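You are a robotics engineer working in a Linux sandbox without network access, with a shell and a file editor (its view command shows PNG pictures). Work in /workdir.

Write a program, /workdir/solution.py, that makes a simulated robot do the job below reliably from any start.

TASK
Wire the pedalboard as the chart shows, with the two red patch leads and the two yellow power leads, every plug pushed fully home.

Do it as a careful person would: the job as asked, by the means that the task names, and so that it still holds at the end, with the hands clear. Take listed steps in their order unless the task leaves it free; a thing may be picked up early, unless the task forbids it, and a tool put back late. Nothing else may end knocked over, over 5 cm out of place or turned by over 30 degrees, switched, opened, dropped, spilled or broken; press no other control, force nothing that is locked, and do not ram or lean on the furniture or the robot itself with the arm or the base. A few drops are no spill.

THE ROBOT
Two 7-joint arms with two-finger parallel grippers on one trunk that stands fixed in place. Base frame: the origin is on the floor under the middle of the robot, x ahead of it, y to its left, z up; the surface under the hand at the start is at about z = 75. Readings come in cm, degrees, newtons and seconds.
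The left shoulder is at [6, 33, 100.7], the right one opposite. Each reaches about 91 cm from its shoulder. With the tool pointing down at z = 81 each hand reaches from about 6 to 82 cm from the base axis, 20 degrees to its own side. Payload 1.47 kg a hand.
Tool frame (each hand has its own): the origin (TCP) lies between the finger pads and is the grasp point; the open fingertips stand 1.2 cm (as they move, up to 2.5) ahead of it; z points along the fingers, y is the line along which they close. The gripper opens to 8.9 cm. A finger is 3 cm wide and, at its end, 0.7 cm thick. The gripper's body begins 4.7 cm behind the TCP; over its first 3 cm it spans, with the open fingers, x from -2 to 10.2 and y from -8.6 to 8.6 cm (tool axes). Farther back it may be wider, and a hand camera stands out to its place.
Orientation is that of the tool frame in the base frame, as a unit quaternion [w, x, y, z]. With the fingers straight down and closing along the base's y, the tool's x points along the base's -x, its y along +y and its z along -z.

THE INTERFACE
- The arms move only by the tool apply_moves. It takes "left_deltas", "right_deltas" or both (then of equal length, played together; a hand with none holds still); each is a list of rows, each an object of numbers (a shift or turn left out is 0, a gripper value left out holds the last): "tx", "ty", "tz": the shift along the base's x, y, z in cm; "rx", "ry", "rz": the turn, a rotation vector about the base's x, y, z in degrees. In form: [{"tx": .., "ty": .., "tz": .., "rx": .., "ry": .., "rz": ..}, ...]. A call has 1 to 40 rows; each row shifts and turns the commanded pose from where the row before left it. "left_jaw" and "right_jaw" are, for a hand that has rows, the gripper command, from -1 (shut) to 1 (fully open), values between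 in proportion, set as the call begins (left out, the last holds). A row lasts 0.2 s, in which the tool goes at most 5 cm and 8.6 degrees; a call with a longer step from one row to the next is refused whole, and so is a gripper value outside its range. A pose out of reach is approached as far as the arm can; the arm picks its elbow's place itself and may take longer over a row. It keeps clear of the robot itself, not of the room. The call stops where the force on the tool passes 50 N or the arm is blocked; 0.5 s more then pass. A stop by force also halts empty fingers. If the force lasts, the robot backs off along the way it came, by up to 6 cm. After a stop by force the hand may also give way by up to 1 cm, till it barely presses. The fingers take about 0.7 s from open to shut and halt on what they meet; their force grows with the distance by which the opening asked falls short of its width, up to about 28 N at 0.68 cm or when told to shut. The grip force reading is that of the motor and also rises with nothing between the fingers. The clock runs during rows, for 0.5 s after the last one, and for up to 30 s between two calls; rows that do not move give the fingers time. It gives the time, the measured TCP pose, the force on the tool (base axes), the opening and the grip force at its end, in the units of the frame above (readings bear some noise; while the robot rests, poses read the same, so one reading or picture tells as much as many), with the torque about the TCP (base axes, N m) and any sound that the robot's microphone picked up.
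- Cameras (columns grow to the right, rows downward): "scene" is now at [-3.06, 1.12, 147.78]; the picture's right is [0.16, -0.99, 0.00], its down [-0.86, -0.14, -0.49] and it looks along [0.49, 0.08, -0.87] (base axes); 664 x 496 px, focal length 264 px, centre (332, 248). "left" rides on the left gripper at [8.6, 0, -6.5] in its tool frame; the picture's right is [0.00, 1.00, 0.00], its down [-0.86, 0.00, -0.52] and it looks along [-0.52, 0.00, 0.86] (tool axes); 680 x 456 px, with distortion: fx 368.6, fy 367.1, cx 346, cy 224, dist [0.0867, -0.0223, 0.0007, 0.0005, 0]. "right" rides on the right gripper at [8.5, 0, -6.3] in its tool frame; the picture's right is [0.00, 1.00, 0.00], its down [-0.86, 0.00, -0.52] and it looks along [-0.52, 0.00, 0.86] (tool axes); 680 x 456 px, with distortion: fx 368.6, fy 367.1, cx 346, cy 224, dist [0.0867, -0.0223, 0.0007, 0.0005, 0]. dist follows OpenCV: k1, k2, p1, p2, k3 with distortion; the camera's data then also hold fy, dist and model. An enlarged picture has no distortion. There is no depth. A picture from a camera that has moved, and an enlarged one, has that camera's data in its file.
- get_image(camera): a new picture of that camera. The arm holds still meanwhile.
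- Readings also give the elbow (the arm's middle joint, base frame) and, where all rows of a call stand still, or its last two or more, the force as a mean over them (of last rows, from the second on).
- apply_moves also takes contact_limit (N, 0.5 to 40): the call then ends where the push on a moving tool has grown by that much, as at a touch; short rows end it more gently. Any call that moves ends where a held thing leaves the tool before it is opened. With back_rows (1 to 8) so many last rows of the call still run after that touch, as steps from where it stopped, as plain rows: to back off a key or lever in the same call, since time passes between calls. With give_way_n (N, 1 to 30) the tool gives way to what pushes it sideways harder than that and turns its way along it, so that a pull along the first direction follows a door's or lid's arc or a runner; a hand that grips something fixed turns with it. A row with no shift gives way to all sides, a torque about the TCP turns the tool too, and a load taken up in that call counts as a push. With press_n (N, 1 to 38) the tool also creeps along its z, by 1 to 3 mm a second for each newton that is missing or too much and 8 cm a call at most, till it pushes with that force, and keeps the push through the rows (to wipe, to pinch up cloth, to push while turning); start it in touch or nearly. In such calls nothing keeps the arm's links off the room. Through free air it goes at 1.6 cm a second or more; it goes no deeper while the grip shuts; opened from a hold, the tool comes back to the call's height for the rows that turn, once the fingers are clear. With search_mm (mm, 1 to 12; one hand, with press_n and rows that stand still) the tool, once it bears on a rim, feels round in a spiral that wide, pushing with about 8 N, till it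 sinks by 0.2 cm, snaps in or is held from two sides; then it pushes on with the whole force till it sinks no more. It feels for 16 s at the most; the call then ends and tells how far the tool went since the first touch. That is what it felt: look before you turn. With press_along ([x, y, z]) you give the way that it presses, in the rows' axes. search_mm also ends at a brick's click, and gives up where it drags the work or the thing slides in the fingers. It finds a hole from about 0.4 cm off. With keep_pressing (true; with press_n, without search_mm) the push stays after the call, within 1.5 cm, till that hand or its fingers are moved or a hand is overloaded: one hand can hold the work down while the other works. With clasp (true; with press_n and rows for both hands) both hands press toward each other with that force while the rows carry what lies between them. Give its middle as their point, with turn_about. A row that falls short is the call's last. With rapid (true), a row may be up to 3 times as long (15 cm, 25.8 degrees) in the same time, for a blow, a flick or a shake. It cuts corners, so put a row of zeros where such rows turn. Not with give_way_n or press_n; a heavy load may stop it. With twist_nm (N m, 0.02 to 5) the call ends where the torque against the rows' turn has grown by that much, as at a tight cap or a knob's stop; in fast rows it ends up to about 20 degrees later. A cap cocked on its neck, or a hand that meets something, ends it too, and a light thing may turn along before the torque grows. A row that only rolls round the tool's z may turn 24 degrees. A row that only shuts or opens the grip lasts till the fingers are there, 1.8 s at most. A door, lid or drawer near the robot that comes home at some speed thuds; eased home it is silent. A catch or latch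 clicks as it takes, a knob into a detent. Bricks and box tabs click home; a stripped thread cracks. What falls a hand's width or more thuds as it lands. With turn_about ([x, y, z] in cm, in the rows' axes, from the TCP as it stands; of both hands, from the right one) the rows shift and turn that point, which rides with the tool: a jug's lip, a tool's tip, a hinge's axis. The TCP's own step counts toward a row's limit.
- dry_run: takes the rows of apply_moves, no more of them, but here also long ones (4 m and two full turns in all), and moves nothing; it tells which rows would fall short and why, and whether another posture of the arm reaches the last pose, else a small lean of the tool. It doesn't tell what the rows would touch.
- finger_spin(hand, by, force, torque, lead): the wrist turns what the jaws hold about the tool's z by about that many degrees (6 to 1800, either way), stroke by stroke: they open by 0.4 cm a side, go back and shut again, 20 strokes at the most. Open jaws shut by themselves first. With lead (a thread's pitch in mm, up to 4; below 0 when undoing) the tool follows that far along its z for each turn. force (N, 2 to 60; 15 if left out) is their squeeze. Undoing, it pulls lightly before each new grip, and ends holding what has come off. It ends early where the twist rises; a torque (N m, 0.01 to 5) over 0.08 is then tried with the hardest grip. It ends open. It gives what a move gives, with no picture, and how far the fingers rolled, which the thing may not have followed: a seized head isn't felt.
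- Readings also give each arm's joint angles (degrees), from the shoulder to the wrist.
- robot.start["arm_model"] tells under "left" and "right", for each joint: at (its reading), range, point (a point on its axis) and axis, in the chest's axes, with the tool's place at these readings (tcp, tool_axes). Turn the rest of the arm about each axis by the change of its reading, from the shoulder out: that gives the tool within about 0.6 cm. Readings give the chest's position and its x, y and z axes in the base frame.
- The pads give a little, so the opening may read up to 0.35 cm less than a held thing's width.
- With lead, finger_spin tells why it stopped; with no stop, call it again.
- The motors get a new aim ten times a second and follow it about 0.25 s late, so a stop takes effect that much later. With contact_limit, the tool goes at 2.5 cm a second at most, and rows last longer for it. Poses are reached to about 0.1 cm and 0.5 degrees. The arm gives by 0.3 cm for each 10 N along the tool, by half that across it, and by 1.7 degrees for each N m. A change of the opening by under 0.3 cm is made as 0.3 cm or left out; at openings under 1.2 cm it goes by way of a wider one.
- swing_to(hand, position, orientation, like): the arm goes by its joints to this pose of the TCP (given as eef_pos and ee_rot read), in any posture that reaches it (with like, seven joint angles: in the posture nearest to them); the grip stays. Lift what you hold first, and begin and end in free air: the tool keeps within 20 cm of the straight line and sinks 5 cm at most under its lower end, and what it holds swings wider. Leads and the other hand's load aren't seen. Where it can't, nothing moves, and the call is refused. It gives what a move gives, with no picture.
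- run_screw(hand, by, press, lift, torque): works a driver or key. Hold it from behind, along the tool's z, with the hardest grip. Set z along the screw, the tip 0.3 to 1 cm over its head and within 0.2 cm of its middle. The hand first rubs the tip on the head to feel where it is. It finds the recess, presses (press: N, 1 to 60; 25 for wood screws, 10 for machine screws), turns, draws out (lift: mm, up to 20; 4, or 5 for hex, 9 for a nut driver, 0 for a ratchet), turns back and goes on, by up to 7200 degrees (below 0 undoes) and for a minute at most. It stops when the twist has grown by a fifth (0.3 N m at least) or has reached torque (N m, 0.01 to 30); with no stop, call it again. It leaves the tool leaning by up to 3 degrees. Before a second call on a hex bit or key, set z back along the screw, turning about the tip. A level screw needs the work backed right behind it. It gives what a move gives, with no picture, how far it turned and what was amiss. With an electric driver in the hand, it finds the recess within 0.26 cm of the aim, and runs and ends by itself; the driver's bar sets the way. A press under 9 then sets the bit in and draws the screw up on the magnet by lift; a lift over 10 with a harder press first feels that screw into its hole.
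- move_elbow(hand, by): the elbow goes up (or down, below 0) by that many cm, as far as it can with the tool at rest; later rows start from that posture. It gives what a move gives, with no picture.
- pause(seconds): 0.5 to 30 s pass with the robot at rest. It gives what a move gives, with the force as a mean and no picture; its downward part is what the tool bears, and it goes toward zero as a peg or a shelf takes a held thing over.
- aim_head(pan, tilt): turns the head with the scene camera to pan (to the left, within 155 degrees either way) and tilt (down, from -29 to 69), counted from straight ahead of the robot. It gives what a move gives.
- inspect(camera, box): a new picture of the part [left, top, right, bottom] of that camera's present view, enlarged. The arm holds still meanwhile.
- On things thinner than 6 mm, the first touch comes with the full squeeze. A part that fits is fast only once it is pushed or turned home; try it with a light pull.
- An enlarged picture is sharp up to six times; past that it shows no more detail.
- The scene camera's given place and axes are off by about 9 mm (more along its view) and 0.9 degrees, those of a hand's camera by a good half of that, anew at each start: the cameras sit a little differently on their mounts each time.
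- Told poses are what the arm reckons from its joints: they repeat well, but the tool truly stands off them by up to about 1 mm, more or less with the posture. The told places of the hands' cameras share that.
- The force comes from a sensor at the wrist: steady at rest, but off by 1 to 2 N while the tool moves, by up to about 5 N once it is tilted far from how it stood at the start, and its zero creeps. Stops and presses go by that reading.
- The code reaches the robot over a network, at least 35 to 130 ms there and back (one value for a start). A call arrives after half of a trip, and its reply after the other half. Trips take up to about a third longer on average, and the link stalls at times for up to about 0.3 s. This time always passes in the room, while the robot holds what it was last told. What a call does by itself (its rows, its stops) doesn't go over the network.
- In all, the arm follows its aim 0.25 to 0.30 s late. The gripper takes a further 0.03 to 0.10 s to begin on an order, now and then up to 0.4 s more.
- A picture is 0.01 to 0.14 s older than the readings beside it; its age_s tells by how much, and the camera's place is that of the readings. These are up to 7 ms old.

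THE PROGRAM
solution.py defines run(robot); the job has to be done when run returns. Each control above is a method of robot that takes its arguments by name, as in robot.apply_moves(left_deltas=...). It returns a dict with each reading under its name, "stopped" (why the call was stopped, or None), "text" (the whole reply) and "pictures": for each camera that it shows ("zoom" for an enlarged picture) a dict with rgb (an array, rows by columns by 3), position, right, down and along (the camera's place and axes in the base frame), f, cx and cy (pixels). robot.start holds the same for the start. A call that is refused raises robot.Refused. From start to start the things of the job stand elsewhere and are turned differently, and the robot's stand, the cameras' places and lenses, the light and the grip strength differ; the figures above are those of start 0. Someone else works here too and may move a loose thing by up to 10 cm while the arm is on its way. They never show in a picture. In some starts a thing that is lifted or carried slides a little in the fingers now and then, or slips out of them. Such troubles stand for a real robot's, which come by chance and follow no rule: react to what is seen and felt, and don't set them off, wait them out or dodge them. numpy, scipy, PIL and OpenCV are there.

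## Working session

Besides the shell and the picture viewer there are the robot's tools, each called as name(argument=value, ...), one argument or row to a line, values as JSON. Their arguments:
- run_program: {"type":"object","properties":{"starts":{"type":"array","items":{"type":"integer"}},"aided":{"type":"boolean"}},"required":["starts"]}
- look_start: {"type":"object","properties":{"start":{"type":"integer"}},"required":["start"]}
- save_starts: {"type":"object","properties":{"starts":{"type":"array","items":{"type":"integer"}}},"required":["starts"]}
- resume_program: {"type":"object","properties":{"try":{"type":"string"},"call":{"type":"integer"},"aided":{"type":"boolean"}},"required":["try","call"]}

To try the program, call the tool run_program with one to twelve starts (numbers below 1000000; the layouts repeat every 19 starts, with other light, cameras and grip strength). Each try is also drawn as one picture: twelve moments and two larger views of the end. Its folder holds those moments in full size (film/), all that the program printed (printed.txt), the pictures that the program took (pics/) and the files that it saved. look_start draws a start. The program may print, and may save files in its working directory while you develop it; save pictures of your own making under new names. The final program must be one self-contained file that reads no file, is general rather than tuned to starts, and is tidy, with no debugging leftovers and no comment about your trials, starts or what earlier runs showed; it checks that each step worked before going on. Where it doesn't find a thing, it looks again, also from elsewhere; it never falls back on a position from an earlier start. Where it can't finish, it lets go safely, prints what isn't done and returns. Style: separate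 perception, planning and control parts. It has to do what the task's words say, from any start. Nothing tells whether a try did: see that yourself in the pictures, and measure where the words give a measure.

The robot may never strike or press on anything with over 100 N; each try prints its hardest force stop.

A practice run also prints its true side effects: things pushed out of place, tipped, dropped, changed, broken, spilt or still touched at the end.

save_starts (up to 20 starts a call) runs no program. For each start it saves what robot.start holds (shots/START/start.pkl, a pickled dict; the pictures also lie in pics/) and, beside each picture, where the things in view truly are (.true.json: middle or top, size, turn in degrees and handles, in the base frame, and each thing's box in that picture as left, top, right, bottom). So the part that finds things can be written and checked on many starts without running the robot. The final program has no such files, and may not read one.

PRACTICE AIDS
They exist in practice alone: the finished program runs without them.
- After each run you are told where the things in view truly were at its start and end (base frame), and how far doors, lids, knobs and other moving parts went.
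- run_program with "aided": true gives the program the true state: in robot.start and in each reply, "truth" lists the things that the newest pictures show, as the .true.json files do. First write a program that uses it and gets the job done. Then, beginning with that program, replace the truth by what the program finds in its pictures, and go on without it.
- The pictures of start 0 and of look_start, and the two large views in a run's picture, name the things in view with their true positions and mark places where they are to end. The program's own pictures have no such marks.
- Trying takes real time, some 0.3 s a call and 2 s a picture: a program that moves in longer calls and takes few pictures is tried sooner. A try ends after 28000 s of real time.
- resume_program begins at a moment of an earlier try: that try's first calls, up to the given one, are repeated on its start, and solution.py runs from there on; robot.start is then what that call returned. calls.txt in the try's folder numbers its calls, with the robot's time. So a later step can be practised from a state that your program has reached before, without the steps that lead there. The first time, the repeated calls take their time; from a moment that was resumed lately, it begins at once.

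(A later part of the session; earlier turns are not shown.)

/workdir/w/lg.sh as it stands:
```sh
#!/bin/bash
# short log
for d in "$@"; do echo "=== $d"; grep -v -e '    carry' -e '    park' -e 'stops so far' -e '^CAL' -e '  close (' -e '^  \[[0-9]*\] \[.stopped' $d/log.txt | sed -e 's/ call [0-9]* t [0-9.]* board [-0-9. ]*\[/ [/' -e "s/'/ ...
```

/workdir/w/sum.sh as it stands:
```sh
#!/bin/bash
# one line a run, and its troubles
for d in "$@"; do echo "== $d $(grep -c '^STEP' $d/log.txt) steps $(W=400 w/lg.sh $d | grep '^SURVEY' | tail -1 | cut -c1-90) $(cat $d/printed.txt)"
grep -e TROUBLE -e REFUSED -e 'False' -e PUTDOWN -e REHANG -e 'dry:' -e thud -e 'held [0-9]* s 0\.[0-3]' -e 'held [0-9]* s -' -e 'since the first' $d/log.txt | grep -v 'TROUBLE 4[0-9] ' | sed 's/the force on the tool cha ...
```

run_program(
  starts=[308,309,310,311,312,313,314,315,316,317,318,319],
  aided=true,
)

```text
start 308: the program ran to its end; ended at 861 s after 388 calls; force stops 0; side effects: none; picture: runs/050_start308/film.png
truly, at the start (base frame, cm): red patch lead middle [41.7, 21.5, 75.4]; jack plug middle [45.3, 12.5, 75.7], turned -176.0 degrees; jack plug middle [39.3, 12.1, 75.7], turned -176.0 degrees; red patch lead middle [42.8, -19.0, 75.4]; jack plug middle [39.2, -10.0, 75.7], turned 3.0 degrees; jack plug middle [45.3, -9.7, 75.7], turned 3.0 degrees; yellow power lead middle [31.4, 16.6, 75.2]; power plug middle [35.7, 5.5, 75.5], turned -173.0 degrees; power plug middle [29.7, 4.9, 75.5], turned -173.0 degrees; yellow power lead middle [41.8, -7.2, 75.2]; power plug middle [39.8, 4.4, 75.5], turned -5.0 degrees; power plug middle [45.8, 3.9, 75.5], turned -5.0 degrees; pedalboard middle [56.6, -1.5, 79.7], turned -94.0 degrees; purple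 key switch middle [45.7, -42.8, 76.5], turned -180.0 degrees; orange key switch middle [54.1, -42.8, 76.5], turned -90.0 degrees; switch rack middle [49.9, -45.0, 75.5], turned -90.0 degrees
truly, at the end (base frame, cm): red patch lead middle [41.6, 11.8, 79.5]; jack plug middle [50.8, 13.7, 80.4], turned -94.0 degrees; jack plug middle [50.6, 8.9, 80.4], turned -94.0 degrees; red patch lead middle [41.9, 0.8, 79.0]; jack plug middle [49.8, -3.5, 80.4], turned -94.0 degrees; jack plug middle [50.1, 1.3, 80.4], turned -93.0 degrees; yellow power lead middle [40.8, -8.6, 78.0]; power plug middle [49.6, 5.1, 80.4], turned -94.0 degrees; power plug middle [47.7, -23.4, 80.4], turned -94.0 degrees; yellow power lead middle [38.0, -12.6, 77.1]; power plug middle [48.8, -7.2, 80.4], turned -94.0 degrees; power plug middle [47.9, -19.6, 80.4], turned -94.0 degrees; purple key switch middle [45.7, -42.8, 76.5], turned -180.0 degrees; blue key switch middle [49.9, -47.2, 76.5], turned 0.0 degrees; switch rack middle [49.9, -45.0, 75.5], turned -90.0 degrees; orange key switch middle [54.1, -42.8, 76.5], turned -90.0 degrees

start 309: the program ran to its end; ended at 786 s after 353 calls; force stops 0; side effects: none; picture: runs/050_start309/film.png
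truly, at the start (base frame, cm): red patch lead middle [36.3, 13.3, 75.4]; jack plug middle [40.6, 4.7, 75.7], turned -172.0 degrees; jack plug middle [34.7, 3.8, 75.7], turned -172.0 degrees; red patch lead middle [35.9, -26.3, 75.5]; jack plug middle [36.8, -16.7, 75.7], turned -23.0 degrees; jack plug middle [42.2, -19.0, 75.7], turned -23.0 degrees; yellow power lead middle [25.6, 13.4, 75.2]; power plug middle [29.4, 2.2, 75.5], turned -176.0 degrees; power plug middle [23.4, 1.8, 75.5], turned -176.0 degrees; yellow power lead middle [32.0, -22.4, 75.2]; power plug middle [24.8, -13.1, 75.5], turned 22.0 degrees; power plug middle [30.2, -10.6, 75.5], turned 23.0 degrees; pedalboard middle [52.9, -8.4, 79.7], turned -91.0 degrees; purple key switch middle [40.7, -52.8, 76.5], turned -180.0 degrees; orange key switch middle [49.1, -52.8, 76.5], turned -90.0 degrees; switch rack middle [44.9, -55.0, 75.5], turned -90.0 degrees
truly, at the end (base frame, cm): red patch lead middle [38.1, 3.0, 79.0]; jack plug middle [46.3, 1.7, 80.4], turned -91.0 degrees; jack plug middle [46.4, 6.5, 80.4], turned -90.0 degrees; red patch lead middle [38.3, -6.8, 78.8]; jack plug middle [46.2, -10.7, 80.4], turned -91.0 degrees; jack plug middle [46.2, -5.9, 80.4], turned -90.0 degrees; yellow power lead middle [37.2, -16.3, 78.6]; power plug middle [45.6, -2.1, 80.4], turned -91.0 degrees; power plug middle [45.1, -30.7, 80.4], turned -91.0 degrees; yellow power lead middle [34.9, -20.4, 77.3]; power plug middle [45.4, -14.5, 80.4], turned -90.0 degrees; power plug middle [45.2, -26.9, 80.4], turned -91.0 degrees; purple key switch middle [40.7, -52.8, 76.5], turned -180.0 degrees; blue key switch middle [44.9, -57.2, 76.5], turned 0.0 degrees; switch rack middle [44.9, -55.0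, 75.5], turned -90.0 degrees; orange key switch middle [49.1, -52.8, 76.5], turned -90.0 degrees

start 310: the program ran to its end; ended at 778 s after 344 calls; force stops 0; side effects: none; picture: runs/050_start310/film.png
truly, at the start (base frame, cm): red patch lead middle [39.9, 12.7, 75.4]; jack plug middle [42.2, 3.3, 75.7], turned 176.0 degrees; jack plug middle [36.2, 3.8, 75.7], turned 176.0 degrees; red patch lead middle [41.6, -25.8, 75.4]; jack plug middle [36.1, -17.8, 75.7], turned 17.0 degrees; jack plug middle [41.8, -16.1, 75.7], turned 17.0 degrees; yellow power lead middle [33.1, 16.0, 75.2]; power plug middle [29.1, 4.8, 75.5], turned 146.0 degrees; power plug middle [24.2, 8.2, 75.5], turned 146.0 degrees; yellow power lead middle [23.1, -12.8, 75.2]; power plug middle [23.2, -0.9, 75.5], turned -15.0 degrees; power plug middle [28.9, -2.5, 75.5], turned -15.0 degrees; pedalboard middle [52.3, -1.0, 79.7], turned -90.0 degrees; purple key switch middle [40.7, -47.8, 76.5], turned -180.0 degrees; orange key switch middle [49.1, -47.8, 76.5], turned -90.0 degrees; switch rack middle [44.9, -50.0, 75.5], turned -90.0 degrees
truly, at the end (base frame, cm): red patch lead middle [37.3, 10.1, 79.0]; jack plug middle [45.5, 9.0, 80.4], turned -90.0 degrees; jack plug middle [45.5, 13.8, 80.4], turned -89.0 degrees; red patch lead middle [37.4, 0.1, 79.1]; jack plug middle [45.6, -3.4, 80.4], turned -90.0 degrees; jack plug middle [45.5, 1.4, 80.4], turned -89.0 degrees; yellow power lead middle [37.0, -9.1, 78.0]; power plug middle [44.8, 5.2, 80.4], turned -90.0 degrees; power plug middle [45.0, -23.4, 80.4], turned -89.0 degrees; yellow power lead middle [34.6, -13.4, 77.1]; power plug middle [44.9, -7.2, 80.4], turned -90.0 degrees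; power plug middle [45.0, -19.6, 80.4], turned -89.0 degrees; purple key switch middle [40.7, -47.8, 76.5], turned -180.0 degrees; blue key switch middle [44.9, -52.2, 76.5], turned 0.0 degrees; switch rack middle [44.9, -50.0, 75.5], turned -90.0 degrees; orange key switch middle [49.1, -47.8, 76.5], turned -90.0 degrees

start 311: the program ran to its end; ended at 740 s after 335 calls; force stops 0; side effects: none; picture: runs/050_start311/film.png
truly, at the start (base frame, cm): red patch lead middle [39.2, 29.5, 75.4]; jack plug middle [40.0, 19.9, 75.7], turned 167.0 degrees; jack plug middle [34.2, 21.2, 75.7], turned 167.0 degrees; red patch lead middle [38.7, -7.2, 75.4]; jack plug middle [34.5, 1.5, 75.7], turned 8.0 degrees; jack plug middle [40.5, 2.3, 75.7], turned 8.0 degrees; yellow power lead middle [29.5, 25.1, 75.2]; power plug middle [30.1, 13.3, 75.5], turned 168.0 degrees; power plug middle [24.2, 14.6, 75.5], turned 168.0 degrees; yellow power lead middle [22.8, -8.9, 75.2]; power plug middle [24.0, 2.9, 75.5], turned -20.0 degrees; power plug middle [29.6, 0.8, 75.5], turned -20.0 degrees; pedalboard middle [52.1, 9.3, 79.7], turned -95.0 degrees; wiring chart middle [73.9, 3.5, 88.3], turned -86.0 degrees; purple key switch middle [40.7, -37.8, 76.5], turned -180.0 degrees; orange key switch middle [49.1, -37.8, 76.5], turned -90.0 degrees
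truly, at the end (base frame, cm): red patch lead middle [37.4, 23.1, 79.5]; jack plug middle [46.7, 24.7, 80.4], turned -95.0 degrees; jack plug middle [46.3, 19.9, 80.4], turned -95.0 degrees; red patch lead middle [37.4, 11.8, 79.0]; jack plug middle [45.3, 7.5, 80.4], turned -95.0 degrees; jack plug middle [45.6, 12.3, 80.4], turned -94.0 degrees; yellow power lead middle [36.2, 2.7, 78.1]; power plug middle [45.3, 16.1, 80.4], turned -95.0 degrees; power plug middle [42.8, -12.4, 80.4], turned -95.0 degrees; yellow power lead middle [33.4, -1.2, 77.1]; power plug middle [44.3, 3.8, 80.4], turned -95.0 degrees; power plug middle [43.2, -8.6, 80.4], turned -95.0 degrees; purple key switch middle [40.7, -37.8, 76.5], turned -180.0 degrees; blue key switch middle [44.9, -42.2, 76.5], turned 0.0 degrees; keypad case middle [45.9, -56.0, 76.7], turned -90.0 degrees; switch rack middle [44.9, -40.0, 75.5], turned -90.0 degrees

start 312: the program ran to its end; ended at 809 s after 377 calls; force stops 0; side effects: none; picture: runs/050_start312/film.png
truly, at the start (base frame, cm): red patch lead middle [41.2, 32.5, 75.4]; jack plug middle [43.3, 23.0, 75.7], turned 174.0 degrees; jack plug middle [37.3, 23.6, 75.7], turned 174.0 degrees; red patch lead middle [39.7, -17.2, 75.4]; jack plug middle [36.6, -8.0, 75.7], turned 1.0 degrees; jack plug middle [42.6, -8.0, 75.7], turned 1.0 degrees; yellow power lead middle [32.8, 30.4, 75.2]; power plug middle [31.1, 18.7, 75.5], turned 157.0 degrees; power plug middle [25.5, 21.1, 75.5], turned 157.0 degrees; yellow power lead middle [29.3, -8.1, 75.2]; power plug middle [26.8, 3.4, 75.5], turned -2.0 degrees; power plug middle [32.8, 3.2, 75.5], turned -2.0 degrees; pedalboard middle [53.4, 9.7, 79.7],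 turned -89.0 degrees; wiring chart middle [75.7, 9.9, 88.3], turned -86.0 degrees
truly, at the end (base frame, cm): red patch lead middle [37.4, 21.5, 79.4]; jack plug middle [46.4, 24.3, 80.4], turned -89.0 degrees; jack plug middle [46.6, 19.5, 80.4], turned -88.0 degrees; red patch lead middle [37.6, 9.4, 79.5]; jack plug middle [46.7, 11.9, 80.4], turned -89.0 degrees; jack plug middle [46.8, 7.1, 80.4], turned -88.0 degrees; yellow power lead middle [38.3, 1.3, 78.0]; power plug middle [45.9, 15.7, 80.4], turned -88.0 degrees; power plug middle [46.6, -12.9, 80.4], turned -89.0 degrees; yellow power lead middle [36.0, -3.0, 77.1]; power plug middle [46.2, 3.3, 80.4], turned -89.0 degrees; power plug middle [46.5, -9.1, 80.4], turned -89.0 degrees; purple key switch middle [40.7, -37.8, 76.5], turned -180.0 degrees; blue key switch middle [44.9, -42.2, 76.5], turned 0.0 degrees; keypad case middle [45.9, -56.0, 76.7], turned -90.0 degrees; switch rack middle [44.9, -40.0, 75.5], turned -90.0 degrees

start 313: the program ran to its end; ended at 756 s after 342 calls; force stops 0; side effects: none; picture: runs/050_start313/film.png
truly, at the start (base frame, cm): red patch lead middle [53.9, 19.2, 75.4]; jack plug middle [55.8, 9.8, 75.7], turned 173.0 degrees; jack plug middle [49.8, 10.5, 75.7], turned 173.0 degrees; red patch lead middle [53.4, -11.6, 75.4]; jack plug middle [49.7, -2.7, 75.7], turned 4.0 degrees; jack plug middle [55.7, -2.3, 75.7], turned 4.0 degrees; yellow power lead middle [37.1, 24.1, 75.2]; power plug middle [45.0, 15.3, 75.5], turned -153.0 degrees; power plug middle [39.7, 12.5, 75.5], turned -153.0 degrees; yellow power lead middle [48.9, -24.7, 75.2]; power plug middle [42.4, -14.8, 75.5], turned 18.0 degrees; power plug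 middle [48.1, -12.9, 75.5], turned 18.0 degrees; pedalboard middle [65.3, -2.6, 79.7], turned -91.0 degrees; purple key switch middle [55.7, -42.8, 76.5], turned -180.0 degrees; switch rack middle [59.9, -45.0, 75.5], turned -90.0 degrees; orange key switch middle [64.1, -42.8, 76.5], turned -90.0 degrees
truly, at the end (base frame, cm): red patch lead middle [49.6, 9.9, 79.6]; jack plug middle [58.8, 12.3, 80.4], turned -91.0 degrees; jack plug middle [58.7, 7.5, 80.4], turned -91.0 degrees; red patch lead middle [50.9, -0.5, 79.0]; jack plug middle [58.5, -4.9, 80.4], turned -92.0 degrees; jack plug middle [58.6, -0.2, 80.4], turned -90.0 degrees; yellow power lead middle [49.5, -10.5, 78.6]; power plug middle [57.9, 3.7, 80.4], turned -91.0 degrees; power plug middle [57.5, -24.9, 80.4], turned -91.0 degrees; yellow power lead middle [47.2, -14.6, 77.3]; power plug middle [57.7, -8.7, 80.4], turned -91.0 degrees; power plug middle [57.6, -21.1, 80.4], turned -91.0 degrees; purple key switch middle [55.7, -42.8, 76.5], turned -180.0 degrees; blue key switch middle [59.9, -47.2, 76.5], turned 0.0 degrees; switch rack middle [59.9, -45.0, 75.5], turned -90.0 degrees

start 314: the program ran to its end; ended at 806 s after 366 calls; force stops 0; side effects: none; picture: runs/050_start314/film.png
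truly, at the start (base frame, cm): red patch lead middle [46.5, 34.8, 75.4]; jack plug middle [50.0, 25.8, 75.7], turned -177.0 degrees; jack plug middle [44.1, 25.4, 75.7], turned -177.0 degrees; red patch lead middle [48.3, -5.8, 75.4]; jack plug middle [44.5, 3.1, 75.7], turned 5.0 degrees; jack plug middle [50.5, 3.6, 75.7], turned 5.0 degrees; yellow power lead middle [49.0, 24.8, 75.2]; power plug middle [47.4, 13.1, 75.5], turned 157.0 degrees; power plug middle [41.9, 15.4, 75.5], turned 157.0 degrees; yellow power lead middle [38.6, -4.8, 75.2]; power plug middle [35.3, 6.5, 75.5], turned 1.0 degrees; power plug middle [41.3, 6.7, 75.5], turned 1.0 degrees; purple key switch middle [50.7, -32.8, 76.5], turned -180.0 degrees; pedalboard middle [62.7, 13.4, 79.7], turned -86.0 degrees; orange key switch middle [59.1, -32.8, 76.5], turned -90.0 degrees; switch rack middle [54.9, -35.0, 75.5], turned -90.0 degrees
truly, at the end (base frame, cm): red patch lead middle [46.2, 24.7, 79.4]; jack plug middle [55.1, 27.8, 80.4], turned -87.0 degrees; jack plug middle [55.4, 23.0, 80.4], turned -86.0 degrees; red patch lead middle [46.9, 12.6, 79.5]; jack plug middle [55.9, 15.4, 80.4], turned -87.0 degrees; jack plug middle [56.2, 10.6, 80.4], turned -86.0 degrees; yellow power lead middle [49.7, 4.7, 78.6]; power plug middle [56.7, -9.4, 80.4], turned -86.0 degrees; power plug middle [54.9, 19.2, 80.4], turned -86.0 degrees; yellow power lead middle [45.6, 0.1, 77.3]; power plug middle [55.7, 6.8, 80.4], turned -86.0 degrees; power plug middle [56.5, -5.6, 80.4], turned -87.0 degrees; purple key switch middle [50.7, -32.8, 76.5], turned -180.0 degrees; keypad case middle [55.9, -51.0, 76.7], turned -90.0 degrees; blue key switch middle [54.9, -37.2, 76.5], turned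 0.0 degrees; switch rack middle [54.9, -35.0, 75.5], turned -90.0 degrees

start 315: the program ran to its end; ended at 798 s after 355 calls; force stops 0; side effects: none; picture: runs/050_start315/film.png
truly, at the start (base frame, cm): red patch lead middle [42.5, 7.8, 75.4]; jack plug middle [45.2, -1.5, 75.7], turned 178.0 degrees; jack plug middle [39.2, -1.2, 75.7], turned 178.0 degrees; red patch lead middle [41.3, -23.0, 75.4]; jack plug middle [40.0, -13.4, 75.7], turned -11.0 degrees; jack plug middle [45.9, -14.6, 75.7], turned -11.0 degrees; yellow power lead middle [37.4, 18.9, 75.2]; power plug middle [36.6, 7.1, 75.5], turned 161.0 degrees; power plug middle [30.9, 9.0, 75.5], turned 161.0 degrees; yellow power lead middle [26.7, -20.2, 75.1]; power plug middle [29.5, -8.7, 75.5], turned -29.0 degrees; power plug middle [34.8, -11.6, 75.5], turned -29.0 degrees; pedalboard middle [57.7, -9.7, 79.7], turned -84.0 degrees; purple key switch middle [45.7, -52.8, 76.5], turned -180.0 degrees
truly, at the end (base frame, cm): red patch lead middle [41.6, -0.2, 79.1]; jack plug middle [49.9, -0.5, 80.4], turned -84.0 degrees; jack plug middle [49.4, 4.3, 80.4], turned -83.0 degrees; red patch lead middle [42.7, -10.2, 79.0]; jack plug middle [51.3, -12.8, 80.4], turned -85.0 degrees; jack plug middle [50.8, -8.0, 80.4], turned -83.0 degrees; yellow power lead middle [43.3, -19.3, 78.0]; power plug middle [49.6, -4.3, 80.4], turned -83.0 degrees; power plug middle [52.7, -32.8, 80.4], turned -84.0 degrees; yellow power lead middle [41.3, -23.8, 77.1]; power plug middle [51.0, -16.7, 80.4], turned -84.0 degrees; power plug middle [52.3, -29.0, 80.4], turned -84.0 degrees; purple key switch middle [45.7, -52.8, 76.5], turned -180.0 degrees; blue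 key switch middle [49.9, -57.2, 76.5], turned 0.0 degrees; switch rack middle [49.9, -55.0, 75.5], turned -90.0 degrees; orange key switch middle [54.1, -52.8, 76.5], turned -90.0 degrees

start 316: the program ran to its end; ended at 789 s after 360 calls; force stops 0; side effects: none; picture: runs/050_start316/film.png
truly, at the start (base frame, cm): red patch lead middle [52.0, 30.3, 75.4]; jack plug middle [55.5, 21.3, 75.7], turned -177.0 degrees; jack plug middle [49.5, 20.9, 75.7], turned -177.0 degrees; red patch lead middle [51.7, -5.9, 75.5]; jack plug middle [49.8, 3.6, 75.7], turned -6.0 degrees; jack plug middle [56.0, 2.8, 75.7], turned -7.0 degrees; yellow power lead middle [38.8, 37.0, 75.2]; power plug middle [47.5, 29.0, 75.5], turned -147.0 degrees; power plug middle [42.5, 25.7, 75.5], turned -147.0 degrees; yellow power lead middle [47.4, 1.8, 75.2]; power plug middle [45.0, 13.4, 75.5], turned -3.0 degrees; power plug middle [51.0, 13.1, 75.5], turned -3.0 degrees
truly, at the end (base frame, cm): red patch lead middle [50.2, 20.0, 79.0]; jack plug middle [58.4, 19.1, 80.4], turned -89.0 degrees; jack plug middle [58.2, 23.8, 80.4], turned -88.0 degrees; red patch lead middle [49.5, 9.1, 79.5]; jack plug middle [58.6, 11.5, 80.4], turned -89.0 degrees; jack plug middle [58.6, 6.6, 80.4], turned -88.0 degrees; yellow power lead middle [50.3, 0.8, 77.8]; power plug middle [57.8, 15.2, 80.4], turned -89.0 degrees; power plug middle [58.4, -13.4, 80.4], turned -89.0 degrees; yellow power lead middle [47.9, -3.2, 77.0]; power plug middle [58.1, 2.8, 80.4], turned -89.0 degrees; power plug middle [58.3, -9.6, 80.4], turned -89.0 degrees; purple key switch middle [55.7, -32.8, 76.5], turned -180.0 degrees; keypad case middle [60.9, -51.0,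 76.7], turned -90.0 degrees; blue key switch middle [59.9, -37.2, 76.5], turned 0.0 degrees

start 317: the program ran to its end; ended at 881 s after 409 calls; force stops 0; side effects: none; picture: runs/050_start317/film.png
truly, at the start (base frame, cm): red patch lead middle [50.2, 15.0, 75.4]; jack plug middle [56.7, 7.9, 75.7], turned -155.0 degrees; jack plug middle [51.3, 5.4, 75.7], turned -155.0 degrees; red patch lead middle [51.2, -26.3, 75.4]; jack plug middle [50.9, -16.6, 75.7], turned -16.0 degrees; jack plug middle [56.6, -18.3, 75.7], turned -16.0 degrees; yellow power lead middle [40.4, 17.3, 75.2]; power plug middle [45.8, 6.8, 75.5], turned -167.0 degrees; power plug middle [40.0, 5.4, 75.5], turned -167.0 degrees; yellow power lead middle [48.6, -16.6, 75.2]; power plug middle [47.9, -6.8, 75.5], turned 14.0 degrees; power plug middle [53.7, -5.3, 75.5], turned 14.0 degrees; pedalboard middle [68.2, -9.9, 79.7], turned -89.0 degrees
truly, at the end (base frame, cm): red patch lead middle [52.1, 2.0, 79.5]; jack plug middle [61.1, 4.7, 80.4], turned -89.0 degrees; red patch lead middle [53.5, -9.0, 78.7]; jack plug middle [61.5, -12.4, 80.4], turned -89.0 degrees; jack plug middle [61.4, -7.7, 80.4], turned -88.0 degrees; yellow power lead middle [53.1, -18.5, 78.1]; power plug middle [60.6, -3.9, 80.4], turned -88.0 degrees; power plug middle [61.3, -32.5, 80.4], turned -89.0 degrees; yellow power lead middle [55.5, -23.5, 77.8]; power plug middle [61.2, -28.7, 80.4], turned -89.0 degrees; purple key switch middle [55.7, -52.8, 76.5], turned -180.0 degrees; blue key switch middle [59.9, -57.2, 76.5], turned 0.0 degrees; switch rack middle [59.9, -55.0, 75.5], turned -90.0 degrees

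start 318: the program ran to its end; ended at 781 s after 350 calls; force stops 0; side effects: none; picture: runs/050_start318/film.png
truly, at the start (base frame, cm): red patch lead middle [57.6, 33.2, 75.4]; jack plug middle [57.5, 23.6, 75.7], turned 161.0 degrees; jack plug middle [51.8, 25.5, 75.7], turned 161.0 degrees; red patch lead middle [54.8, -5.2, 75.5]; jack plug middle [52.1, 4.1, 75.7], turned -2.0 degrees; jack plug middle [58.0, 3.9, 75.7], turned -1.0 degrees; yellow power lead middle [47.6, 28.7, 75.2]; power plug middle [47.5, 16.9, 75.5], turned 165.0 degrees; power plug middle [41.7, 18.4, 75.5], turned 165.0 degrees; yellow power lead middle [52.7, -16.0, 75.2]; power plug middle [47.1, -5.6, 75.5], turned 14.0 degrees; power plug middle [52.9, -4.2, 75.5], turned 14.0 degrees; pedalboard middle [66.9, 10.6, 79.7], turned -90.0 degrees; purple key switch middle [55.7, -32.8, 76.5], turned -180.0 degrees
truly, at the end (base frame, cm): red patch lead middle [52.2, 21.9, 79.0]; jack plug middle [60.4, 20.7, 80.4], turned -91.0 degrees; jack plug middle [60.3, 25.4, 80.4], turned -90.0 degrees; red patch lead middle [51.2, 10.9, 79.5]; jack plug middle [60.4, 13.1, 80.4], turned -90.0 degrees; jack plug middle [60.3, 8.3, 80.4], turned -90.0 degrees; yellow power lead middle [51.7, 2.7, 78.0]; power plug middle [59.7, 16.9, 80.4], turned -90.0 degrees; power plug middle [59.5, -11.7, 80.4], turned -90.0 degrees; yellow power lead middle [49.2, -1.6, 77.1]; power plug middle [59.6, 4.5, 80.4], turned -90.0 degrees; power plug middle [59.5, -7.9, 80.4], turned -90.0 degrees; purple key switch middle [55.7, -32.8, 76.5], turned -180.0 degrees; keypad case middle [60.9, -51.0, 76.7], turned -90.0 degrees; blue key switch middle [59.9, -37.2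, 76.5], turned 0.0 degrees

start 319: the program ran to its end; ended at 774 s after 354 calls; force stops 0; side effects: none; picture: runs/050_start319/film.png
truly, at the start (base frame, cm): red patch lead middle [45.2, 20.3, 75.4]; jack plug middle [50.9, 12.5, 75.7], turned -162.0 degrees; jack plug middle [45.2, 10.6, 75.7], turned -162.0 degrees; red patch lead middle [50.7, -14.2, 75.4]; jack plug middle [45.4, -6.1, 75.7], turned 15.0 degrees; jack plug middle [51.2, -4.5, 75.7], turned 15.0 degrees; yellow power lead middle [33.5, 23.7, 75.2]; power plug middle [40.1, 14.0, 75.5], turned -160.0 degrees; power plug middle [34.5, 11.9, 75.5], turned -160.0 degrees; yellow power lead middle [38.5, -24.4, 75.2]; power plug middle [35.7, -12.9, 75.5], turned -1.0 degrees; power plug middle [41.7, -13.1, 75.5], turned -1.0 degrees; pedalboard middle [61.7, 1.6, 79.7], turned -87.0 degrees
truly, at the end (base frame, cm): red patch lead middle [46.4, 12.0, 79.1]; jack plug middle [54.6, 11.3, 80.4], turned -88.0 degrees; jack plug middle [54.4, 16.1, 80.4], turned -87.0 degrees; red patch lead middle [45.9, 1.0, 79.5]; jack plug middle [54.9, 3.7, 80.4], turned -88.0 degrees; jack plug middle [55.1, -1.1, 80.4], turned -87.0 degrees; yellow power lead middle [46.7, -7.1, 78.0]; power plug middle [53.9, 7.5, 80.4], turned -87.0 degrees; power plug middle [55.3, -21.1, 80.4], turned -88.0 degrees; yellow power lead middle [44.5, -11.4, 77.1]; power plug middle [55.1, -17.3, 80.4], turned -87.0 degrees; purple key switch middle [50.7, -42.8, 76.5], turned -180.0 degrees; blue key switch middle [54.9, -47.2, 76.5], turned 0.0 degrees; switch rack middle [54.9, -45.0, 75.5], turned -90.0 degrees; keypad case middle [55.9, -61.0, 76.7], turned -90.0 degrees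; orange key switch middle [59.1, -42.8, 76.5], turned -90.0 degrees
```

```bash
cd /workdir; w/sum.sh runs/050_*; ls runs/050_start317; ls runs/050_start317/pics | tail -4; grep -v park runs/050_start317/log.txt | cut -c1-200 | tail -50
```

```text
== runs/050_start308 8 steps SURVEY 10 [R1 R2 Y2, Y1] 
  TROUBLE 259 stopped in row 13 (right hand): TOUCH
== runs/050_start309 6 steps SURVEY 10 [R1 R2 Y2, Y1] 
== runs/050_start310 6 steps SURVEY 8 [R1 R2 Y2, Y1] 
== runs/050_start311 6 steps SURVEY 8 [R1 R2 Y2, Y1] 
== runs/050_start312 7 steps SURVEY 9 [R1 R2 Y2, Y1] 
  push fuzz OUT False False n 16 peak 16.2 end(u,v,h) [-2.45  0.04 -0.06] | 1.13:3/2 1.24:6/2 1.63:3/1 1.83:5/1 1.91:9/4 2.01:13/3
  TROUBLE 246 stopped in row 12 (right hand): TOUCH
  TROUBLE 315 stopped in row 12 (left hand): TOUCH
== runs/050_start313 6 steps SURVEY 8 [R1 R2 Y2, Y1] 
== runs/050_start314 7 steps SURVEY 9 [R1 R2 Y2, Y1] 
== runs/050_start315 6 steps SURVEY 8 [R1 R2 Y2, Y1] 
== runs/050_start316 7 steps SURVEY 9 [R1 R2 Y2, Y1] 
== runs/050_start317 9 steps SURVEY 11 [R1 R2 Y2, Y1] 
  TROUBLE 241 stopped in row 14 (right hand): TOUCH
  dry: right hand would fall short: row 11, 12 (row 11: the arm is stretched; short by 1.9 cm and 26.0 degrees; another posture of
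  TROUBLE 260 stopped in row 14 (right hand): TOUCH
  dry: right hand would fall short: row 11, 12 (row 11: the arm is stretched; short by 1.8 cm and 26.0 degrees; another posture of
  dry: right hand would fall short: row 11, 12 (row 11: the arm is stretched; short by 1.8 cm and 26.0 degrees; another posture of
== runs/050_start318 6 steps SURVEY 8 [R1 R2 Y2, Y1] 
  dry: right hand would fall short: row 10, 11, 12 (row 10: the arm is stretched; short by 2.2 cm and 28.0 degrees; another postur
  dry: right hand would fall short: row 10, 11, 12 (row 10: the arm is stretched; short by 2.2 cm and 28.0 degrees; another postur
  dry: right hand would fall short: row 10, 11 (row 10: the arm is stretched; short by 0.5 cm and 6.0 degrees; another posture of 
== runs/050_start319 6 steps SURVEY 8 [R1 R2 Y2, Y1] 
calls.txt
film
film.png
hang01.pkl
hang02.pkl
hang03.pkl
hang04.pkl
held01.pkl
held02.pkl
held03.pkl
held04.pkl
held05.pkl
held06.pkl
held07.pkl
held08.pkl
log.txt
mounts.pkl
pics
printed.txt
solution.py
sv01.jpg
sv01.pkl
sv02.jpg
sv02.pkl
sv03.jpg
sv03.pkl
sv04.jpg
sv04.pkl
sv05.jpg
sv05.pkl
sv06.jpg
sv06.pkl
sv07.jpg
sv07.pkl
sv08.jpg
sv08.pkl
sv09.jpg
sv09.pkl
sv10.jpg
sv10.pkl
sv11.jpg
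sv11.pkl
454_zoom.json
454_zoom.png
455_zoom.json
455_zoom.png
  push fuzz OUT True True n 19 peak 16.1 end(u,v,h) [-3.12  0.08 -0.08] | 1.09:3/2 1.24:4/2 1.58:3/1 1.82:4/1 1.96:9/2 2.03:12/3 2.06:14/3 2.09:15/2 2.11:16/0 2.57:11/2 2.93:10/2 3.12:11/0 3.12:2/4
SURVEY 4 call 132 t 270.5 board 62.08 -10.11 1.48 ['r:fuzz OUT-chorus IN', 'r:(11.9,-8.7,72)-(6.3,-10.4,71)', 'y:(13.8,2.6,105)-(8.0,3.9,105)', 'y:(21.8,17.1,-83)-(15.9,18.3,-81)'] {'fuzz OUT': -0.1, 
STEP y (8.0,3.9,105) right 107/2.4 -> TOW (9.5,5.9)    c14.9
  close (8.1,3.8,103)
SURVEY 5 call 149 t 303.3 board 62.08 -10.11 1.48 ['r:fuzz OUT-chorus IN', 'r:(11.9,-8.7,71)-(6.3,-10.5,72)', 'y:(13.8,2.5,105)-(9.7,5.2,112)', 'y:(21.8,17.1,-82)-(15.9,18.3,-81)'] {'fuzz OUT': -0.18,
STEP r (11.9,-8.7,71)^ right 72/2.8 -> delay IN  @(12.0,-21.4)  c5.6
  close (12.1,-8.7,71)
  held 3 s 0.67 dtip [0.18 0.01] pitch 0.0 off [8. 2.] w 1.37 truth-prior [-0.01 -0.02  0.04] tilt 90 yaw -0
  push delay IN True True n 17 peak 15.3 end(u,v,h) [-3.06  0.04 -0.07] | 0.56:-0/2 0.86:1/2 1.12:4/2 1.25:6/1 1.65:3/1 1.80:6/0 1.93:11/3 2.02:14/2 2.08:15/2 2.41:9/2 2.72:9/2 3.04:9/1 3.06:2/4
SURVEY 6 call 193 t 395.7 board 62.08 -10.11 1.48 ['r:fuzz OUT-chorus IN', 'r:delay IN-(12.1,-15.1,-72)', 'y:(13.8,2.6,105)-(9.7,5.2,112)', 'y:(21.8,17.1,-82)-(15.9,18.3,-82)'] {'fuzz OUT': -0.1, 'cho
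STEP r (12.1,-15.1,-72) right -71/2.8 -> chorus OUT    c1.3
  close (12.2,-14.8,-69)
  held 4 s 0.75 dtip [-0.07 -0.04] pitch -0.4 off [11.  4.] w 1.37 truth-prior [0.05 0.04 0.09] tilt 90 yaw 0
  push chorus OUT True True n 18 peak 16.8 end(u,v,h) [-3.02  0.06 -0.  ] | 1.09:4/3 1.21:6/2 1.63:3/0 1.78:6/2 1.88:10/2 1.99:14/4 2.00:17/3 2.01:16/1 2.36:11/3 2.79:10/1 3.02:12/1 3.02:1/6
SURVEY 7 call 235 t 477.3 board 62.08 -10.11 1.48 ['r:fuzz OUT-chorus IN', 'r:chorus OUT-delay IN', 'y:(13.6,2.7,103)-(9.7,5.3,113)', 'y:(21.8,17.1,-83)-(15.9,18.3,-82)'] {'fuzz OUT': -0.1, 'chorus IN
STEP y pinch(13.5,-11.9) right 58/1.4 -> TOW (11.1,-21.6)    c11.4
  [241] ["stopped in row 14 (right hand): the force on the tool changed by as much as was asked; the commanded pose now lies on the row's line, as far along as the tool got"]
  TROUBLE 241 stopped in row 14 (right hand): the force on the tool changed by as much as was asked; the commanded pose now lies on the row's line, as far along as the tool got
SURVEY 8 call 252 t 512.7 board 62.08 -10.11 1.48 ['r:fuzz OUT-chorus IN', 'r:chorus OUT-delay IN', 'y:(21.8,17.1,-83)-(15.9,18.3,-81)', 'y:(12.8,-4.9,139)-(12.3,-7.9,120)'] {'fuzz OUT': -0.1, 'chorus
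  dry: right hand would fall short: row 11, 12 (row 11: the arm is stretched; short by 1.9 cm and 26.0 degrees; another posture of the arm reaches the last pose)
STEP y (12.3,-7.9,120) right -57/1.8 -> delay DC+supply 12V HANGBACK w174 @(18.8,6.6)  c16.3
  close (12.4,-7.7,116)
  [260] ["stopped in row 14 (right hand): the force on the tool changed by as much as was asked; the commanded pose now lies on the row's line, as far along as the tool got"]
  TROUBLE 260 stopped in row 14 (right hand): the force on the tool changed by as much as was asked; the commanded pose now lies on the row's line, as far along as the tool got
SURVEY 9 call 268 t 543.1 board 62.08 -10.11 1.48 ['r:fuzz OUT-chorus IN', 'r:chorus OUT-delay IN', 'y:(12.7,-4.7,136)-(12.4,-7.9,119)', 'y:(21.8,17.1,-82)-(15.9,18.3,-82)'] {'fuzz OUT': -0.1, 'chorus
  dry: right hand would fall short: row 11, 12 (row 11: the arm is stretched; short by 1.8 cm and 26.0 degrees; another posture of the arm reaches the last pose)
  dry: right hand would fall short: row 11, 12 (row 11: the arm is stretched; short by 1.8 cm and 26.0 degrees; another posture of the arm reaches the last pose)
STEP y (12.4,-7.9,119) right -59/1.8 -> delay DC+supply 12V HANGBACK w172 @(18.8,6.6)  c21.4
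  close (12.4,-7.7,116)
  hang 1 [ 2.09 -0.55  0.15] err [ 0.16 -0.05 -0.06] ax [-0.29  0.18] true [ 1.61 -0.3   0.28] 20 0.8s
  hang 2 [ 2.1  -0.56  0.19] err [ 0.17 -0.06 -0.02] ax [-0.3   0.18] true [ 1.61 -0.3   0.28] 20 0.8s
  caught True 0.95 [-0.8, 24.6, 18.8, 120.5, 82.9, 78.0, 36.9] [14.9, -9.5, -3.4, 81.8, 34.2, 98.4, -70.8]
  held 5 s 0.73 dtip [-0.09  0.08] pitch 0.1 off [10.  3.] w 0.95 truth-prior [-0.09 -0.02  0.  ] tilt 90 yaw -0
  push delay DC True True n 12 peak 9.7 end(u,v,h) [-1.06  0.09 -0.03] | 0.11:4/3 0.25:3/1 0.33:4/1 0.36:5/1 0.37:7/2 0.48:7/1 0.58:10/0 1.05:8/1 1.06:0/6
  swing left
  held 6 s 0.44 dtip [0.04 0.17] pitch 2.0 off [11.  8.] w 1.01 truth-prior [ 0.05 -0.01  0.14] tilt 90 yaw 0
  push supply 12V True True n 10 peak 11.0 end(u,v,h) [-1.02  0.05  0.05] | 0.34:6/3 0.35:6/2 0.51:8/2 0.57:11/2 1.03:7/1 1.02:1/5
  swing right
SURVEY 10 call 344 t 720.9 board 62.08 -10.11 1.48 ['r:fuzz OUT-chorus IN', 'r:chorus OUT-delay IN', 'y:delay DC-supply 12V', 'y:(21.8,17.1,-83)-(15.9,18.3,-82)'] {'fuzz OUT': -0.1, 'chorus IN': -0.1,
STEP y (15.9,18.3,-82) left -80/2.4 -> chorus DC+supply 9V HANG w-184 @(18.6,14.6)  c0.5
  close (15.9,18.3,-80)
  hang 3 [ 0.36 -0.16 -0.06] err [ 0.06 -0.03  0.06] ax [0.01 0.03] true [ 0.31 -0.1  -0.12] 2 0.7s
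  hang 4 [ 0.38 -0.17 -0.06] err [ 0.08 -0.03  0.06] ax [0.01 0.03] true [ 0.31 -0.1  -0.12] 2 0.7s
  caught True 0.95 [7.2, 26.7, 8.0, 122.9, 88.6, 88.7, 30.5] [27.1, -9.6, -13.2, 81.7, 32.0, 97.4, 111.1]
  held 7 s 0.51 dtip [-0.06 -0.06] pitch -0.4 off [10.  2.] w 1.01 truth-prior [-0.06  0.02  0.02] tilt 90 yaw 0
  push chorus DC True True n 10 peak 11.3 end(u,v,h) [-1.09  0.07 -0.05] | 0.19:2/1 0.38:4/2 0.48:6/1 0.60:10/3 0.65:11/2 1.10:10/2 1.09:1/6
  held 8 s 0.72 dtip [ 0.01 -0.05] pitch -0.1 off [15.  3.] w 0.95 truth-prior [ 0.04 -0.02  0.11] tilt 90 yaw -0
  push supply 9V True True n 10 peak 10.9 end(u,v,h) [-0.95  0.06 -0.01] | 0.16:3/2 0.26:5/2 0.26:6/2 0.43:8/2 0.51:11/2 0.94:6/1 0.95:3/1
SURVEY 11 call 409 t 881.1 board 62.08 -10.11 1.48 ['r:fuzz OUT-chorus IN', 'r:chorus OUT-delay IN', 'y:chorus DC-supply 9V', 'y:delay DC-supply 12V'] {'fuzz OUT': -0.1, 'chorus IN': -0.1, 'chorus DC'
END real 1320 s
```

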